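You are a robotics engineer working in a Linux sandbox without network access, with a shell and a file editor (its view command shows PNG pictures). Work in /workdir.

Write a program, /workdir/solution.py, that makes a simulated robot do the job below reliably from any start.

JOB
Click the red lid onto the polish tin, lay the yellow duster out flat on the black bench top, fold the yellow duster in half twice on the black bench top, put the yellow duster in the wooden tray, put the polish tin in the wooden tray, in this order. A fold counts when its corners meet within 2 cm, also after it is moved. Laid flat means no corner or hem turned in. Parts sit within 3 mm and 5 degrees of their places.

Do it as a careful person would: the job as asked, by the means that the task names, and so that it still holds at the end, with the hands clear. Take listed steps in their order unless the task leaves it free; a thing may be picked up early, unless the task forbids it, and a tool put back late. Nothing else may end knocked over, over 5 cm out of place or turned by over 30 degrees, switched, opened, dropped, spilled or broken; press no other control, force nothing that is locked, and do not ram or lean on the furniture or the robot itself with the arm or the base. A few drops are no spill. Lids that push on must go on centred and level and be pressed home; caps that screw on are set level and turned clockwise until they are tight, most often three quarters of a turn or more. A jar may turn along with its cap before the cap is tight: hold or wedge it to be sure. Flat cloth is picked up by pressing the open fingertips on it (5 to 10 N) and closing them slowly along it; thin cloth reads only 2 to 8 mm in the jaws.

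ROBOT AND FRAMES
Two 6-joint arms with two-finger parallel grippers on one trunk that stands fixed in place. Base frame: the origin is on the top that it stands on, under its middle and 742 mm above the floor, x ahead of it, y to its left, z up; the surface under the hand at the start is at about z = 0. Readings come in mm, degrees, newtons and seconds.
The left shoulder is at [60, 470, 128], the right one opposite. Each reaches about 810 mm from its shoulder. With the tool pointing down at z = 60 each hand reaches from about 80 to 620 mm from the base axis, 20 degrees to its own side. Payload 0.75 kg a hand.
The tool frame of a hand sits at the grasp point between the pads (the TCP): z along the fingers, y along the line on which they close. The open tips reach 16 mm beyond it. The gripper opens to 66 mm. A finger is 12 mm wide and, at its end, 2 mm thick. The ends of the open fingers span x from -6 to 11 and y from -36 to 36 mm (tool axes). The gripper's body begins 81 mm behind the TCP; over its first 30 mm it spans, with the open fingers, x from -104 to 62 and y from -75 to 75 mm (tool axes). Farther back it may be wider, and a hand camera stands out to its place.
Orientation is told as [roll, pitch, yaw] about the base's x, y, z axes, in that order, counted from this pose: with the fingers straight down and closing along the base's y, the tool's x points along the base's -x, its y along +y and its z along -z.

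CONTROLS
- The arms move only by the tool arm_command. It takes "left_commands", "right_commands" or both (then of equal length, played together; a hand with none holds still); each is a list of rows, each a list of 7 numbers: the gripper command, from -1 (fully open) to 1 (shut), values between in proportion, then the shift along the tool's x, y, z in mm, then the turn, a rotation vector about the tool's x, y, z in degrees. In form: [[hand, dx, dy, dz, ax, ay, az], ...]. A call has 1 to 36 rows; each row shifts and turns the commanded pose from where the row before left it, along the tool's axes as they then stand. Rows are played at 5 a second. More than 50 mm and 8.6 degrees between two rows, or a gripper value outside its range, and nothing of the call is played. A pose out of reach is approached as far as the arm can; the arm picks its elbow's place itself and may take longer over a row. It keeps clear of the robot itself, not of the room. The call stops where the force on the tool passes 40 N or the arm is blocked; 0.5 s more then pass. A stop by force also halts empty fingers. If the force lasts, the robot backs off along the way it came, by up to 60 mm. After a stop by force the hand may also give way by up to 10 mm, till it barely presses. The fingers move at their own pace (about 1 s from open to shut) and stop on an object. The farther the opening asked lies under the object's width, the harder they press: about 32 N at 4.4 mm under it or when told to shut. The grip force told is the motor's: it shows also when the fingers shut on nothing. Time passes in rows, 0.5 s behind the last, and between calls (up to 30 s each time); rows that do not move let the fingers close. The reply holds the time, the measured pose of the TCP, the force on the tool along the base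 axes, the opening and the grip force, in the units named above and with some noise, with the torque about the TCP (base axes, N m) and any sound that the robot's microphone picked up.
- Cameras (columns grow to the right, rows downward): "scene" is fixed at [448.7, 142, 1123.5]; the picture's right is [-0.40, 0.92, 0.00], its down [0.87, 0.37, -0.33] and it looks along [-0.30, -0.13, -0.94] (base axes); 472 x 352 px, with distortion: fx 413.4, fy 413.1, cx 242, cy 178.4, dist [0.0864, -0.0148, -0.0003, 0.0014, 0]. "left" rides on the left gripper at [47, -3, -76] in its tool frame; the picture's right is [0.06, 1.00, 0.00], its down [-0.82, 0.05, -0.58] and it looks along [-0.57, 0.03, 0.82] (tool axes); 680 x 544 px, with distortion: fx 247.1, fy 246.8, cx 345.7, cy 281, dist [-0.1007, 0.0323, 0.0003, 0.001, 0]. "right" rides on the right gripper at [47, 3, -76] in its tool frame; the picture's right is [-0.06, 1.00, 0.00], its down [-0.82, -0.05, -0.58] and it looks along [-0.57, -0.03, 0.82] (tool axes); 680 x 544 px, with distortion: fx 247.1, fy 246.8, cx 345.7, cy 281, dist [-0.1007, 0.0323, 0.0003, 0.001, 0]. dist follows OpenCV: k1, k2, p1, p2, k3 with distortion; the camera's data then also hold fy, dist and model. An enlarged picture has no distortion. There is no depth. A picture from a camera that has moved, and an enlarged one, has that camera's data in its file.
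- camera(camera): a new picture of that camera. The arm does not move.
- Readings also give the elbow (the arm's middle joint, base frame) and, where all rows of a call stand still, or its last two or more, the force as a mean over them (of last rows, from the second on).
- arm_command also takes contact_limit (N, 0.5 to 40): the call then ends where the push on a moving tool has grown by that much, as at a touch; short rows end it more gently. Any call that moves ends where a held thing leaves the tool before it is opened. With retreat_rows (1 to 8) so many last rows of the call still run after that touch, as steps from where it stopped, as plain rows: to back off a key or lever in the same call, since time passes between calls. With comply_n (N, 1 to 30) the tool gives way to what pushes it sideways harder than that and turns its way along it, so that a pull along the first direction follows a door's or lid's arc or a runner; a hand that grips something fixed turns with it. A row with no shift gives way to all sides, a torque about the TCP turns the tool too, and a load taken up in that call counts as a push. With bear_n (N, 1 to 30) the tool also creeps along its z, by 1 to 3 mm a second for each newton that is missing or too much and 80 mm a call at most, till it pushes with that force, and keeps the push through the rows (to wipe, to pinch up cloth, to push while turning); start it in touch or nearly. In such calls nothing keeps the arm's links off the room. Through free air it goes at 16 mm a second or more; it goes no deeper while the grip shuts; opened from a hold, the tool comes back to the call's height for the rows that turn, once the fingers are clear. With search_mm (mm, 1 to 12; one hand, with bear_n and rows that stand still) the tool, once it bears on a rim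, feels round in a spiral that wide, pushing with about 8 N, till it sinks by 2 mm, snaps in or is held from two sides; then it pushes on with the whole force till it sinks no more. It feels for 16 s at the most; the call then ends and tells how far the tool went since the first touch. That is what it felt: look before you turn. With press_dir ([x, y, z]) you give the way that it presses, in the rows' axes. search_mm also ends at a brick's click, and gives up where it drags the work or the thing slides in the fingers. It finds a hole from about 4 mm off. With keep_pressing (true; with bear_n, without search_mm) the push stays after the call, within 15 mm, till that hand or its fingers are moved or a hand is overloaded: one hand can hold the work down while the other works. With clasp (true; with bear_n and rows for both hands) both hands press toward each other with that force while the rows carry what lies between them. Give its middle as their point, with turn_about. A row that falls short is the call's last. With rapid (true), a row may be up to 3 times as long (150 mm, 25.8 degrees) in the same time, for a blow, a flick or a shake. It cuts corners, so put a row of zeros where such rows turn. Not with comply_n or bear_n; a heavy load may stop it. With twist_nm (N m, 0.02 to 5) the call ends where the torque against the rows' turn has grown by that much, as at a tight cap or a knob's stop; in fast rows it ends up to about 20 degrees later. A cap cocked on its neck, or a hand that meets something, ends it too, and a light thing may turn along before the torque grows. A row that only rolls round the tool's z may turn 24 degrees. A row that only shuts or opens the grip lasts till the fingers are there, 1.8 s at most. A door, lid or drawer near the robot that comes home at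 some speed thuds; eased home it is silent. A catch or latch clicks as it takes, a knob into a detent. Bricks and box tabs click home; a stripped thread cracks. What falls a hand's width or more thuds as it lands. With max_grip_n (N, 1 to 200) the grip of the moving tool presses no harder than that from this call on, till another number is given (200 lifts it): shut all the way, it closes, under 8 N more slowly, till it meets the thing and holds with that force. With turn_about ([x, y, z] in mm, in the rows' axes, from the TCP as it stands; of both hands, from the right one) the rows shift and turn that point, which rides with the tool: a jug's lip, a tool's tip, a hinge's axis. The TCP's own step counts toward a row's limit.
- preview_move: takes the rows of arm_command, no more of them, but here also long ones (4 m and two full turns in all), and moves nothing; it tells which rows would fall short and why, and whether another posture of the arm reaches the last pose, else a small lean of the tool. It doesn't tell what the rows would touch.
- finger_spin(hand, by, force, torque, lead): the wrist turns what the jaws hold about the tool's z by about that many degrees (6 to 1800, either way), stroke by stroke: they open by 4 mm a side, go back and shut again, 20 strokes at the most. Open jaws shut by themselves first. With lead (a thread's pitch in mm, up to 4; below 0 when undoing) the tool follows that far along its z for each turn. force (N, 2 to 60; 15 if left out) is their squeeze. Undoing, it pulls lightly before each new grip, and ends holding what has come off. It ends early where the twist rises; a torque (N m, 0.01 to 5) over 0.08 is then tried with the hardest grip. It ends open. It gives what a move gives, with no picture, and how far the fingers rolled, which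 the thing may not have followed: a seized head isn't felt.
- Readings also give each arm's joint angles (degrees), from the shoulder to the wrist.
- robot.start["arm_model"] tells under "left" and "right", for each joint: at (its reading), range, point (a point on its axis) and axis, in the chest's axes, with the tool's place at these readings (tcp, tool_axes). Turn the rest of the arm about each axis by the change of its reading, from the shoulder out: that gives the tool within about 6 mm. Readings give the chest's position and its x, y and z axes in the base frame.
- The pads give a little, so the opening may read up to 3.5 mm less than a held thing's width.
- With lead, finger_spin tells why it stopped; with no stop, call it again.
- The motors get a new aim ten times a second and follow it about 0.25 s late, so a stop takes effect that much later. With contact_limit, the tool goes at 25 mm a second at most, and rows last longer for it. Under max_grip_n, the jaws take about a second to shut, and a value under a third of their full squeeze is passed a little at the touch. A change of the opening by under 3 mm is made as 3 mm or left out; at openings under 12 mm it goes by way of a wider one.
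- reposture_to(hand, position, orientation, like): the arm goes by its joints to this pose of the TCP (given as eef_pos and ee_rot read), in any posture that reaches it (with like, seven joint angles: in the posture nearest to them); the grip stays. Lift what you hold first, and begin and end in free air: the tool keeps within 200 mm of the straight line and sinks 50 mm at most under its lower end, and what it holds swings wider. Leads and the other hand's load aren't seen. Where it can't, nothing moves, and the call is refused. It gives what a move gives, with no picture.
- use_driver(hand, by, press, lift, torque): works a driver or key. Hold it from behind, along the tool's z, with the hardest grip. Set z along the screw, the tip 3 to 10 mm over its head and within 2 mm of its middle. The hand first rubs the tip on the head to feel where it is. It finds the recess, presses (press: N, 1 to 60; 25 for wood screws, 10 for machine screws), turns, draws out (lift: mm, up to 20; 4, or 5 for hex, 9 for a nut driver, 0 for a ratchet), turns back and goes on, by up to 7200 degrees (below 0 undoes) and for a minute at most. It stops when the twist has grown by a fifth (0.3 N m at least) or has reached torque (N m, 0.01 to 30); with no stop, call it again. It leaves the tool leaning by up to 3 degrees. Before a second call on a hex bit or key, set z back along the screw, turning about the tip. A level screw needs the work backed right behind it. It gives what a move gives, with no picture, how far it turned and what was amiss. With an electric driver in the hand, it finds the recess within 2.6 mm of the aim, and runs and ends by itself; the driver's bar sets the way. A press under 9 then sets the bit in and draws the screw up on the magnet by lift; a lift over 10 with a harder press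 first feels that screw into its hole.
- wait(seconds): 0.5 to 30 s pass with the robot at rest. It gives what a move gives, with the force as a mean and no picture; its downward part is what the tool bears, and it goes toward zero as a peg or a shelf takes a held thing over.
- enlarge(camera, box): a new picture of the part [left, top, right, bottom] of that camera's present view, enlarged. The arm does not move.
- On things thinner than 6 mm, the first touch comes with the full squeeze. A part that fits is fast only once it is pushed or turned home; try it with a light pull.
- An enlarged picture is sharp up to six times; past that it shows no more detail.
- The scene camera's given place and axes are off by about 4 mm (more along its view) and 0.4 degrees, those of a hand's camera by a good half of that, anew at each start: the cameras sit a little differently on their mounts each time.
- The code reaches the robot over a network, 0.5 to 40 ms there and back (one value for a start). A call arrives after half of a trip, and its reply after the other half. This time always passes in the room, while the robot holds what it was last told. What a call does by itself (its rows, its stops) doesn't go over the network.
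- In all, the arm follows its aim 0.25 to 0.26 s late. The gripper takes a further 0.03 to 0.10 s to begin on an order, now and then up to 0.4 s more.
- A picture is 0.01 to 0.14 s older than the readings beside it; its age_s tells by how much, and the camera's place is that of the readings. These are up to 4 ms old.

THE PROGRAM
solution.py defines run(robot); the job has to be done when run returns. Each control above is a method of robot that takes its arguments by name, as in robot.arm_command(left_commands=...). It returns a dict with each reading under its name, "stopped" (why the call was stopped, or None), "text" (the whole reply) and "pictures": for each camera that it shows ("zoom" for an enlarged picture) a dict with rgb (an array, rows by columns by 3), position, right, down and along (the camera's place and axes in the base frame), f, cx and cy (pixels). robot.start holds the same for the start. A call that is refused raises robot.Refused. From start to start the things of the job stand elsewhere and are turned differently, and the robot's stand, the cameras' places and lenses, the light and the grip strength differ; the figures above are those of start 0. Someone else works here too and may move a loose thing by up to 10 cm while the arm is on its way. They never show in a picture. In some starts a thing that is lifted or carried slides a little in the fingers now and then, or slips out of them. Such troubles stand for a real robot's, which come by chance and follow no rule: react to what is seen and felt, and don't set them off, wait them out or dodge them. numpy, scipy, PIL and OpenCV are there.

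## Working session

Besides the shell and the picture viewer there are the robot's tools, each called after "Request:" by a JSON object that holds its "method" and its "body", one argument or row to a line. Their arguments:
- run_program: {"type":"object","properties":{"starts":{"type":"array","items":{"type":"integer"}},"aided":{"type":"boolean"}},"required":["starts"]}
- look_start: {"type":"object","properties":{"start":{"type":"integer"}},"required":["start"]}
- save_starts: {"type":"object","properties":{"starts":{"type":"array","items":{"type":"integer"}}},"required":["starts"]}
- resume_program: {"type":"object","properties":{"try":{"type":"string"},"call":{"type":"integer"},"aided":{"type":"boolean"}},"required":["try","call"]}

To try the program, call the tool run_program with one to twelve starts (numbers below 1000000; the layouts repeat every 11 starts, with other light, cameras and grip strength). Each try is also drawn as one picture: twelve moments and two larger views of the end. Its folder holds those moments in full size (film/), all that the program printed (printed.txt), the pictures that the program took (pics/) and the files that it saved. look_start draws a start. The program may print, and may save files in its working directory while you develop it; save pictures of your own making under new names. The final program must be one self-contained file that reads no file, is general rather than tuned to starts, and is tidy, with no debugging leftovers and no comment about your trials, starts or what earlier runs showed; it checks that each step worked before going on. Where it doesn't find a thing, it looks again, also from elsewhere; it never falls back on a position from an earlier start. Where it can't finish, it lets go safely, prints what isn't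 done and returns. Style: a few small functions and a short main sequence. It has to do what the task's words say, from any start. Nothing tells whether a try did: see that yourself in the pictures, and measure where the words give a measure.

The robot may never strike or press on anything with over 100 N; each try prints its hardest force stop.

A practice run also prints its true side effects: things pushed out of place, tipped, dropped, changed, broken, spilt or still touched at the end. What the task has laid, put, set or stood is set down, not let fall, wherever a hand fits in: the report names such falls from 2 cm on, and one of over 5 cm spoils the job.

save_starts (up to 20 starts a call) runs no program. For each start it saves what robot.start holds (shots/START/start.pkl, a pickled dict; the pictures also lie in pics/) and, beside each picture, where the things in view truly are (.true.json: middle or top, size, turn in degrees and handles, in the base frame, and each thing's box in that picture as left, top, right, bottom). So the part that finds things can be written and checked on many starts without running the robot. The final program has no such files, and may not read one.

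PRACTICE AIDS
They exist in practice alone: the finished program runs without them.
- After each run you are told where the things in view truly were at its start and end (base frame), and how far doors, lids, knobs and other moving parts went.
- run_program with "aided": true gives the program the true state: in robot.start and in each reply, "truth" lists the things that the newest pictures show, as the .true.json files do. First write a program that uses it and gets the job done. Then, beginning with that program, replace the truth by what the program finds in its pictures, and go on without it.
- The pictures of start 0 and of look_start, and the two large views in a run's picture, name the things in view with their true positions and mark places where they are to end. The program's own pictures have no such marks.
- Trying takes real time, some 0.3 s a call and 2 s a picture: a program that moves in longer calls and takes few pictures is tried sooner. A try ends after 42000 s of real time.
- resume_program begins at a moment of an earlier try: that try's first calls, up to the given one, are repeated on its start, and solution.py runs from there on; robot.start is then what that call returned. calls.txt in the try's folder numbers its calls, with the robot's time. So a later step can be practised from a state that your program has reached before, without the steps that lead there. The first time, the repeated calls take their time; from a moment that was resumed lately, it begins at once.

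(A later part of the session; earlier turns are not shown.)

```bash
cd /workdir && ls -lt runs | head -20; ls -l --time-style=full-iso dev/e1[4-7].py dev/lab*.py; cat dev/e16.py dev/e17.py; cat dev/e14.py | tail -20; cat dev/e9.py dev/e8.py; cat runs/033_start6/log.txt
```

```text
total 248
drwxr-xr-x 4 agent agent 4096 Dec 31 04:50 033_start6
drwxr-xr-x 4 agent agent 4096 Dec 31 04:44 032_start6
drwxr-xr-x 4 agent agent 4096 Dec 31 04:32 031_start6
drwxr-xr-x 4 agent agent 4096 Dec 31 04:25 030_start6
drwxr-xr-x 4 agent agent 4096 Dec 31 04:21 029_start6
drwxr-xr-x 4 agent agent 4096 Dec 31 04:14 028_start6
drwxr-xr-x 4 agent agent 4096 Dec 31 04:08 027_start6
drwxr-xr-x 4 agent agent 4096 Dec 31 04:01 026_start6
drwxr-xr-x 4 agent agent 4096 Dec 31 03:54 025_start6
drwxr-xr-x 4 agent agent 4096 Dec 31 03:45 024_start6
drwxr-xr-x 4 agent agent 4096 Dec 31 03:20 023_start6
drwxr-xr-x 4 agent agent 4096 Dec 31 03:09 022_start6
drwxr-xr-x 4 agent agent 4096 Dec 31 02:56 021_start6
drwxr-xr-x 4 agent agent 4096 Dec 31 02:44 020_start6
drwxr-xr-x 4 agent agent 4096 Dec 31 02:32 019_start6
drwxr-xr-x 4 agent agent 4096 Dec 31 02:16 018_start6
drwxr-xr-x 4 agent agent 4096 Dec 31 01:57 017_start6
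drwxr-xr-x 4 agent agent 4096 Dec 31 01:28 016_start6
drwxr-xr-x 4 agent agent 4096 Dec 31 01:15 015_start6
-rw-r--r-- 1 agent agent  6756 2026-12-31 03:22:29.575549976 +0000 dev/e14.py
-rw-r--r-- 1 agent agent   430 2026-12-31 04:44:55.355327866 +0000 dev/e15.py
-rw-r--r-- 1 agent agent  1575 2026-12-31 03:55:58.759459746 +0000 dev/e16.py
-rw-r--r-- 1 agent agent  2319 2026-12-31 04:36:04.256721488 +0000 dev/e17.py
-rw-r--r-- 1 agent agent 10769 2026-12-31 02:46:00.247066955 +0000 dev/lab.py
-rw-r--r-- 1 agent agent  6094 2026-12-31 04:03:01.083082816 +0000 dev/lab2.py
-rw-r--r-- 1 agent agent  2542 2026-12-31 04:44:55.364053745 +0000 dev/lab3.py
def heights(rig, hand, opening):
    p, R = rig.pose(hand)
    return vec(*[min((p + R @ vec(x, y * (opening / 2 + 1), TIP))[2] for x in (-6, 6)) for y in (-1, 1)])
def vcurve(rig, hand, pose, opening, force, rolls):
    rig.swing({hand: (*backed(pose, 60), opening)}); rig.move({hand: [(pose[0] + 12 * Z, pose[1])]}, pace=20, ease=True); rig.move({hand: [(pose[0] + 4 * Z, pose[1])]}, pace=8)
    axis = unit(np.cross(pose[1][:, 1], Z)); last = 0; g = 1 - 2 * opening / WIDEST; tip = pose[0] + TIP * pose[1][:, 2]
    for i, roll in enumerate(rolls):
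        a, b = [tipped(tip, turn(r * axis) @ pose[1]) for r in (last, roll)]; last = roll
        rig.send({hand: rows_for([a, b, b, b] + [b] * 3 * (i == 0), [opening] * 6)}, bear_n=force, press_dir=[float(v) for v in -pose[1][2]], keep_pressing=True)
        h = heights(rig, hand, opening); log('roll', roll, 'force', force, 'h', np.round(h, 2).tolist(), 'diff', round(h[1] - h[0], 2), rig.reading[hand + '_ft_force'], rig.reading[hand + '_torque'], 'slide', tip_of(rig, hand) - tip, rig.reading['time_s'])
    rig.command[hand] = rig.joints(hand); rig.move({hand: [backed(rig.pose(hand), 40)]}); log('after lift', tip_of(rig, hand) - tip)
def run(robot):
    rig, near = begin(robot); far, s = other(near), side(near)
    vcurve(rig, near, tipped(vec(227.5, -150, 0), aim(93, 32)), 62, 10, (4, 3, 2, 1, 0, -1, -2, -3, -4, -2, 0, 2))
    vcurve(rig, near, tipped(vec(227.5, -130, 0), aim(63, 0)), 62, 10, (3, 2, 1, 0, -1, -2, -3))
    vcurve(rig, near, tipped(vec(227.5, -230, 0), aim(63, 0)), 62, 10, (3, 1, 0, -1, -3))
def lower_tip(spot, inward, yaw, lean, opening):
    """pose whose outer fingertip is at the spot"""
    rot = aim(yaw, lean, bearing(inward)); up = np.cos(np.radians(lean)) * inward + np.sin(np.radians(lean)) * Z
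    return spot + (opening / 2 + 2) * up - TIP * rot[:, 2], rot
def scoop(rig, hand, edge, inward, yaw, lean, opening, force, way):
    pose = lower_tip(edge - 14 * inward, inward, yaw, lean, opening)
    rig.swing({hand: (pose[0] + 50 * Z, pose[1], opening)}); rig.move({hand: [(pose[0] + 8 * Z, pose[1])]}, pace=20, ease=True); rig.move({hand: [(pose[0] + 1 * Z, pose[1])]}, pace=6)
    path = [(pose[0] + d * inward, pose[1]) for d in [0] * 4 + list(np.arange(0, way + 15, 6.0))]
    rig.send({hand: rows_for(path, [opening] * len(path))}, bear_n=force, press_dir=[float(v) for v in -pose[1][2]]); rig.command[hand] = rig.joints(hand)
    log('scoop', lean, force, 'moved', rig.pose(hand)[0] - pose[0], rig.reading[hand + '_ft_force'], rig.reading['stopped'], rig.reading['time_s']); rig.count += 1
    keep(f'{rig.count}in', rig.look(hand)); dust(rig, 'in')
    p, R = rig.pose(hand); up = np.cos(np.radians(lean)) * inward + np.sin(np.radians(lean)) * Z
    rig.move({hand: [(p - k * opening / 2 * up + 4 * Z, R, opening * (1 - k)) for k in (0.3, 0.6, 0.9, 1)]}, rest=1); low = p - opening / 2 * up
    rig.move({hand: [(low + 50 * Z + 10 * inward, R)]}, pace=15); keep(f'{rig.count}up', rig.look(hand)); dust(rig, f'up w={rig.width(hand)}')
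    rig.move({hand: [(low + 6 * Z, R), (low + 10 * Z - 4 * inward, R, 16), (low + 10 * Z - 45 * inward, R)]}, pace=15)
def run(robot):
    rig, near = begin(robot); far, s = other(near), side(near)
    for x, lean, pin in ((230, 45, 0), (290, 45, 1), (170, 30, 1), (230, 52, 1)):
        rig.look('scene'); C = corners(rig); y = np.interp(x, [C[1][0], C[2][0]], [C[1][1], C[2][1]])
        if pin == 1 and not getattr(rig, 'pinned', 0):
            pose = tipped(vec(230, y + 105, 3), aim(-90)); rig.swing({far: (*backed(pose, 50), 50)}); rig.move({far: [backed(pose, 2)]}, pace=15, ease=True); rig.pinned = 1
            rig.send({far: [[1 - 100 / 66] + [0] * 6] * 4}, bear_n=6, keep_pressing=True)
        scoop(rig, near, vec(x, y, 0), Y, 0, lean, 36, 4, 30)
    rig.command[far] = rig.joints(far); rig.move({far: [backed(rig.pose(far), 60)]}); look(rig)
    nip(rig, {far: pose(spot, facing_)}, opening, force)
    way = heading(tray[1] + 90); way *= np.sign(-s * way[1]); length = np.cross(Z, way)
    rim = tray[0] - 113 * way + np.clip((spot - tray[0]) @ length, -55, 55) * length; b1 = facing_ + wrap(bearing(-way) - facing_)
    before = rim - 25 * way; log('slide', spot, rim)
    path = [pose(at(spot + 0.25 * (before - spot), 45), facing_), pose(at(before, height), b1)] + [pose(at(rim + d * way, z), b1) for d, z in ((45, height), (105, 26), (165, 21))]
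    for k, p in enumerate(path):
        rig.move({far: [p]}, pace=18)
        if k: show(rig, f'slide{k}', [far]); keep(f'{rig.count}slide{k}', rig.look(far)); dust(rig)
    p, R = path[-1]; rig.move({far: [(p + 8 * way, R, 26), (p + 18 * way, R, 46), (p + 22 * way + 14 * Z, R), (p + 22 * way + 70 * Z, R)]}, pace=14); return True
def run(robot):
    rig, near = begin(robot); far, s = other(near), side(near)
    v = int(os.getcwd().split('/')[-1][:3]) % 2; log('variant', v)
    points = look(rig); tray = find_tray(rig.scene)
    fold2(rig, near, points, (18, 20), (56, 46)[v], 20, 32, 35, vec(300, 65 * s, 0), 0, 3)
    Q = quad(look(rig, 6)); a, b = sorted(Q, key=lambda c: c[0])[2:]; faces = bearing((a + b) / 2 - Q.mean(0))
    way = heading(tray[1] + 90); way *= np.sign(-s * way[1]); length = np.cross(Z, way); twist = wrap(bearing(way) - faces)
    goal = tray[0] - (120 + 78 + 60) * way + np.clip((vec(200, 0, 0) - tray[0]) @ length, -55, 55) * length; log('steer', Q.mean(0), goal, twist)
    steer(rig, far, Q.mean(0), goal, outward(far, goal) - twist / 2, twist)
    slide_in(rig, near, look(rig, 6), tray, 50, 12, 60)
    look(rig, 10)
def run(robot):
    rig, near = begin(robot); far, s = other(near), side(near)
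    for _ in range(3):
        points = look(rig); Q = quad(points); edges = {}
        for hand, pair in zip((far, near), np.split(Q[np.argsort(Q[:, 1] * s)], 2)):
            back, front = sorted(pair, key=lambda c: c[0]); edges[hand] = front + 155 * unit(back - front)
        if midfold(rig, near, edges, 10, 36, 0, vec(232, 30 * s, 0), 0, -s * Y, {far: 0, near: 0}, 11): break
    for _ in range(3):
        points = look(rig); Q = quad(points); log('quad', Q)
        edges = {hand: pair.mean(0) for hand, pair in zip((far, near), np.split(Q[np.argsort(Q[:, 1] * s)], 2))}
        if midfold(rig, near, edges, 14, 40, 28, vec(140, 100 * s, 0), 90 * s, -X, {far: 0, near: 180}, 15): break
    tray = find_tray(rig.scene)
    for _ in range(3):
        if to_tray(rig, near, look(rig, 8), tray, 14, 44): break
    look(rig)
def look(rig, z=3.0):
    rig.count += 1; points = survey(rig, z); keep(f'{rig.count}lie', rig.last); rig.look('scene'); dust(rig, f'LIE {rig.count} t={rig.reading["time_s"]} area={area(points)/900:.0f}')
    pickle.dump((points, corners(rig)), open(f't_{rig.count}lie.pkl', 'wb')); return points
def kite(rig, near, points, far_from):
    s = side(near); tip = points[norm(points - far_from).argmax()]; close = points[norm(points - tip) < 45]
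    inward = unit(at(close.mean(0) - tip, 0)); spot = at(tip + 19*inward, 0); log('KITE tip', tip)
    opts = sorted([o for c in (45, -45) for o in pinch_poses(near, spot, bearing(inward) + c)], key=lambda o: o[0])
    if opts and pinch(rig, {near: opts[0][2]}, points):
        trail(rig, near, vec(135, -10*s), vec(335, 375*s), 425); return vec(335, 375*s, 0)
    let_go(rig, [near])
def run(robot):
    rig = Rig(robot); rig.count = 0; park(rig)
    tray = search(rig, find_tray, 'tray'); near = rig.near = 'right' if tray[0][1] > 0 else 'left'; s = side(near)
    cal_or_load(rig, near)
    try:
        close_tin(rig, near); log('closed', rig.reading['time_s']); move_tin(rig, near, vec(300, 550*s, 0), 14)
    except Trouble as t: log('TROUBLE', t)
    for i in range(3):
        points = look(rig, 20)
        if area(points) > 0 and 60 < points[:, 0].mean() < 400: break
        fetch(rig, near, points)
    last, apex = vec(240, 10*s, 0), None; mode = 'kite'
    for it in range(6):
        if it: points = look(rig)
        C = corners(rig)
        if truth(rig, 'yellow duster')['lies_open'] > 0.97: log('FLAT'); break
        if mode == 'kite':
            apex = kite(rig, near, points, last); mode = 'side' if apex is not None else 'kite'; continue
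        plan = None; E = straight_edges(points); log('edges', [(np.int32(a[:2]).tolist(), np.int32(b[:2]).tolist(), int(norm(a - b)), int(d)) for a, b, d in E])
        free = [k for k in range(4) if C[k][2] < 8 and depth(points, C[k]) < 10]
        pairs = [(C[k], C[(k + 1) % 4]) for k in free if (k + 1) % 4 in free and norm(C[k] - C[(k + 1) % 4]) > 265]
        for a, b in sorted(pairs, key=lambda p: -(p[0] + p[1])[0]):
            a, b = [at(points[norm(points - c).argmin()], 0) for c in (a, b)]
            plan = plan or plan_sheet(near, points, (a, b), span=SIDE - 2*INSET)
        log('true pairs', len(pairs), plan is not None)
        for a, b, d in E:
            if plan is None and mode == 'side' and min(norm(a - apex), norm(b - apex)) < 60 and norm(a - b) > 240: plan = plan_sheet(near, points, (a, b), high=apex)
        for a, b, d in E:
            if plan is None and (a + b)[0] > 330 and norm(a - b) > 200: plan = plan_sheet(near, points, (a, b))
        if plan is None:
            apex = kite(rig, near, points, vec(100, -100*s, 0)); mode = 'side' if apex is not None else 'kite'; continue
        if lay_sheet(rig, plan, points): mode = 'free'
    look(rig)
variant 0
fold2 [220.9 -92.    0. ] 113.57336165821414 -86.98619420505153
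   pressed right [0.6 2.2 6.7] -> [2.4 4.5 6.3] roll -0.62 T 0.68 [-1.0, -2.8, 26.5]
   pressed left [ 0.2 -0.4  9.1] -> [ 0.8 -1.   7. ] roll 0.45 T -0.68 [-0.1, -0.6, 20.5]
   pressed right [0.6 2.2 6.7] -> [2.4 4.4 6.3] roll -0.46 T 0.23 [-4.5, -1.6, 24.1]
   pressed left [ 0.2 -0.4  9.1] -> [ 0.9 -0.9  6.9] roll 0.11 T -0.28 [0.6, -1.8, 21.6]
   widths [(6.3, 9.2, 28.3, np.float64(6.5)), (10.9, 18.7, 25.8, np.float64(7.7))]
   widths [(4.3, 20.0, 13.9, np.float64(6.8)), (10.7, 17.4, 16.6, np.float64(7.7))]
   pinched right [5.  2.9 6.6] turn [ 0.5 -1.   0.8] w 4.3 20.1 [0.1, 1.6, 7.5] None 345.8
   pinched left [ 0.6 -1.2  7.2] turn [-0.3 -3.5 -0.1] w 10.7 17.9 [-0.5, 0.4, 11.2] None 345.8
   duster shut [[110, -185, 4], [115, -190, 5], [358, -160, 17], [352, -162, 10]] open 0.41 top 28.0
   lifted [4.3, 10.0] [array([-6.8, -1.6, 10.3]), array([-2.6,  6.5,  0.1])]
span 105.70158921215975
hang t=350.9 real=211 left p=[111.6  -3.2 180.6] z=[0.0, -0.48, -0.88] F=[2.8, -7.7, 0.9] w=10.0 q=[-81.8   5.1  97.7  -6.1  48.6  10.2] 
hang t=350.9 real=211 right p=[ 112.1 -130.6  182.2] z=[0.01, 0.5, -0.87] F=[2.2, 4.0, -0.6] w=4.2 q=[ 76.6 -20.2 124.3  10.8  47.2 -14.4] 
   duster hang [[91, -149, 40], [91, -151, 46], [135, -166, 47], [123, -158, 42]] open 0.08 top 190.0
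laid t=354.3 real=254 left p=[307.7  -3.6  30.8] z=[-0.5, -0.51, -0.7] F=[-7.4, 6.2, 0.7] w=9.6 q=[-46.4  41.8  76.4 -51.   69.2  55.2] 
laid t=354.3 real=254 right p=[ 306.7 -130.    27.7] z=[-0.5, 0.5, -0.71] F=[-6.6, -3.0, 0.9] w=4.2 q=[ 33.2  28.  102.5  51.5  69.4 -69.9] 
   duster laid [[171, -150, 8], [175, -149, 10], [184, -171, 1], [177, -162, 2]] open 0.25 top 33.0
   duster LIE 1  t=361.1 area=25.9 [[169, -146, 9], [173, -145, 10], [182, -168, 1], [174, -159, 2]] open 0.28 top 17.0
```

```bash
cd /workdir && cat dev/fake.py dev/mont.py dev/seq.py; cat shots/0/pics/*scene.true.json | python3 -m json.tool | head -150
```

```text
"""dry run: an ideal arm without physics, to catch coding errors and poses out of reach"""
import pickle, sys, os, runpy, numpy as np, json
os.makedirs('/tmp/dry_start%s'%sys.argv[1],exist_ok=True); os.chdir('/tmp/dry_start%s'%sys.argv[1]); open('log.txt','w')
S=runpy.run_path('/workdir/solution.py'); G=S['run'].__globals__; globals().update({k:v for k,v in G.items() if not k.startswith('__')})
class Fake:
    class Refused(Exception): pass
    def __init__(s,n):
        s.start=pickle.load(open(f'/workdir/shots/{n}/start.pkl','rb')); s.start['truth']=json.load(open(f'/workdir/shots/{n}/pics/000_scene.true.json'))['things']
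        s.r=dict(s.start); s.r.update(text='heard: snap',stopped=None); s.P={h:(vec(*s.r[h+'_eef_pos']),Rotation.from_euler('xyz',s.r[h+'_ee_rot'],degrees=True).as_matrix()@FINGERS_DOWN) for h in HANDS}; s.q={h:inverse(h,*s.P[h]) for h in HANDS}; s.n=0
    def arm_command(s,rapid=False,**k):
        s.n+=1
        for h in HANDS:
            rows=k.get(h+'_commands')
            if not rows: continue
            assert len(rows)<=36; p,R=s.P[h]
            for r in rows:
                assert norm(vec(*r[1:4]))<=(150 if rapid else 50) and norm(vec(*r[4:]))<=(25.8 if rapid else 8.6),r
                p=p+R@r[1:4]; R=R@turn(r[4:]); q=inverse(h,p,R,s.q[h][3])
                if p[0]>0 and np.any(q<vec(-174,-104,16,-174,-104,-174)) or np.any(q>vec(172,70,174,172,125,172)) or np.abs(q-s.q[h]).max()>35: print('call',s.n,'t',round(s.r['time_s'],1),h,'LIMIT',p,q)
                s.q[h]=q
            s.P[h]=p,R; n=len(rows); m=-1 if h=='left' else 1
            s.r.update({h+'_eef_pos':p.tolist(),h+'_ee_rot':Rotation.from_matrix(R@FINGERS_DOWN).as_euler('xyz',degrees=True).tolist(),h+'_joint angles':[m*q[0],q[1],0,q[2],m*q[3],q[4],m*q[5]],h+'_gripper_width':max(3,33*(1-rows[-1][0]))})
        s.r['time_s']+=n*0.2+0.5; return dict(s.r)
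    def camera(s,camera): return dict(s.r)
    def wait(s,seconds): s.r['time_s']+=seconds; return dict(s.r)
    def enlarge(s,camera,box): return {'pictures':{'zoom':s.start['pictures'][camera]}}
G['fit_calibration']=lambda *a:(Calibration(),{c:999 for c in ('left','right','scene')})
G['still_there']=lambda *a:True
f=Fake(int(sys.argv[1])); S['run'](f); print('time',f.r['time_s'],'calls',f.n)
import sys, cv2, numpy as np
def mont(files, out, cols=3, w=600, label=True):
    ims=[]
    for f in files:
        im=cv2.imread(f) if isinstance(f,str) else f
        s=w/im.shape[1]; im=cv2.resize(im,None,fx=s,fy=s,interpolation=cv2.INTER_CUBIC if s>1 else cv2.INTER_AREA)[:, :w]
        if im.shape[1]<w: im=cv2.copyMakeBorder(im,0,0,0,w-im.shape[1],0)
        if label and isinstance(f,str): cv2.putText(im,f.split('/')[-1][:-4],(4,16),0,0.5,(0,255,0),1)
        ims.append(im)
    rows=[]
    for a in range(0,len(ims),cols):
        r=ims[a:a+cols]; h=max(i.shape[0] for i in r)
        r=[cv2.copyMakeBorder(i,0,h-i.shape[0],0,0,0) for i in r]
        r+= [np.zeros((h,w,3),np.uint8)]*(cols-len(r))
        rows.append(np.hstack(r))
    cv2.imwrite(out,np.vstack(rows))
if __name__=='__main__':
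    mont(sys.argv[4:],sys.argv[1],int(sys.argv[2]),int(sys.argv[3]))
import sys,glob,pickle,re
sys.path.insert(0,'dev'); from mont import mont
exec(''.join(open(f).read() for f in sorted(glob.glob('src/[a-e]_*.py'))))
def top(pic,C=None,half=250,mid=(240,-150),step=2.0,label=''):
    s=1
    if C is not None and C[:,1].mean()>20: s=-1
    M=Map((mid[0],mid[1]*s),half,step); im=M.draw(pic,pic['rgb'],z=3)[0][...,::-1].copy()
    if C is not None:
        for c in C:
            p=on_level(pic,project(pic,c),3)[0]; cv2.circle(im,tuple(np.int32(M.cell(p))),4,(0,255,0) if c[2]<6 else (255,0,0),1)
    im=im.transpose(1,0,2)[::-1,::-1].copy()   # x up, y left
    cv2.putText(im,label,(3,14),0,0.45,(255,255,255),1); return im
if __name__=='__main__':
    run=sys.argv[1]; ims=[]; lo,hi=int(sys.argv[2]),int(sys.argv[3])
    for n in sys.argv[4:]:
        for k in range(lo,hi+1):
            try: pic=pickle.load(open(f'runs/{run}_start{n}/k_{k}lie.pkl','rb')); pts,C=pickle.load(open(f'runs/{run}_start{n}/t_{k}lie.pkl','rb')); ims.append(top(pic,C,label=f'{n}:{k} {area(pts)/992:.0f}%'))
            except FileNotFoundError: ims.append(np.zeros((250,250,3),np.uint8))
    mont(ims,'v/a.png',hi-lo+1,250)
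{
    "time_s": 0.0,
    "things": [
        {
            "name": "polish tin",
            "centre": [
                277.0,
                -281.0,
                18.0
            ],
            "size": [
                54.0,
                54.0,
                36.0
            ],
            "yaw": 155.0,
            "tilt": 0,
            "foot_top_z": [
                0.0,
                36.0
            ],
            "box": [
                114,
                187,
                137,
                209
            ]
        },
        {
            "name": "polish tin lid",
            "centre": [
                351.0,
                -390.0,
                7.0
            ],
            "size": [
                57.0,
                57.0,
                13.0
            ],
            "yaw": 147.0,
            "tilt": 0,
            "foot_top_z": [
                0.0,
                13.0
            ],
            "box": [
                66,
                197,
                90,
                218
            ]
        },
        {
            "name": "yellow duster",
            "centre": [
                -152.0,
                -170.0,
                23.0
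            ],
            "corners": [
                [
                    -210.0,
                    -278.0,
                    16.0
                ],
                [
                    -102.0,
                    -223.0,
                    1.0
                ],
                [
                    -106.0,
                    -56.0,
                    2.0
                ],
                [
                    -205.0,
                    -87.0,
                    12.0
                ]
            ],
            "top_z": 84.0,
            "own_corners": [
                [
                    -109.0,
                    -198.0,
                    1.0
                ],
                [
                    -106.0,
                    -56.0,
                    2.0
                ],
                [
                    -104.0,
                    -203.0,
                    45.0
                ],
                [
                    -201.0,
                    -278.0,
                    1.0
                ]
            ],
            "lies_open": 0.23,
            "box": [
                201,
                59,
                259,
                117
            ]
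        },
        {
            "name": "black bench top",
            "top": [
                90.0,
                -100.0,
                0.0
            ],
            "size": [
                1280.0,
                620.0
            ],
            "yaw": 90.0
        },
        {
            "name": "wooden tray",
            "top": [
                218.0,
                224.0,
                6.0
            ],
            "size": [
                226.0,
                306.0
            ],
            "yaw": 96.0
        },
        {
            "name": "wooden tray",
            "centre": [
                218.0,
                224.0,
                14.0
            ],
            "size": [
                240.0,
                320.0,
                28.0
```

```bash
cd /workdir && python3 dev/seq.py 011 1 8 0 1 2 3 4 5 && cp v/a.png v/a1.png && python3 dev/seq.py 011 1 8 6 7 8 9 10 12 && cp v/a.png v/a2.png; ls runs/011_start0 | head -80
```

```text
cal.pkl
calls.txt
film
film.png
k_1lie.pkl
k_1lie.png
k_1preright.pkl
k_1preright.png
k_2lie.pkl
k_2lie.png
k_2preright.pkl
k_2preright.png
k_3hang.pkl
k_3hang.png
k_3lie.pkl
k_3lie.png
k_3preleft.pkl
k_3preleft.png
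k_3preright.pkl
k_3preright.png
k_4hang.pkl
k_4hang.png
k_4lie.pkl
k_4lie.png
k_4preleft.pkl
k_4preleft.png
k_5hang.pkl
k_5hang.png
k_5lie.pkl
k_5lie.png
k_5preleft.pkl
k_5preleft.png
k_6hang.pkl
k_6hang.png
k_6lie.pkl
k_6lie.png
k_6preleft.pkl
k_6preleft.png
k_7hang.pkl
k_7hang.png
k_7lie.pkl
k_7lie.png
k_7preleft.pkl
k_7preleft.png
k_8lie.pkl
k_8lie.png
k_tinview.pkl
k_tinview.png
log.txt
pics
printed.txt
solution.py
t_1lie.pkl
t_2lie.pkl
t_3lie.pkl
t_4lie.pkl
t_5lie.pkl
t_6lie.pkl
t_7lie.pkl
t_8lie.pkl
```

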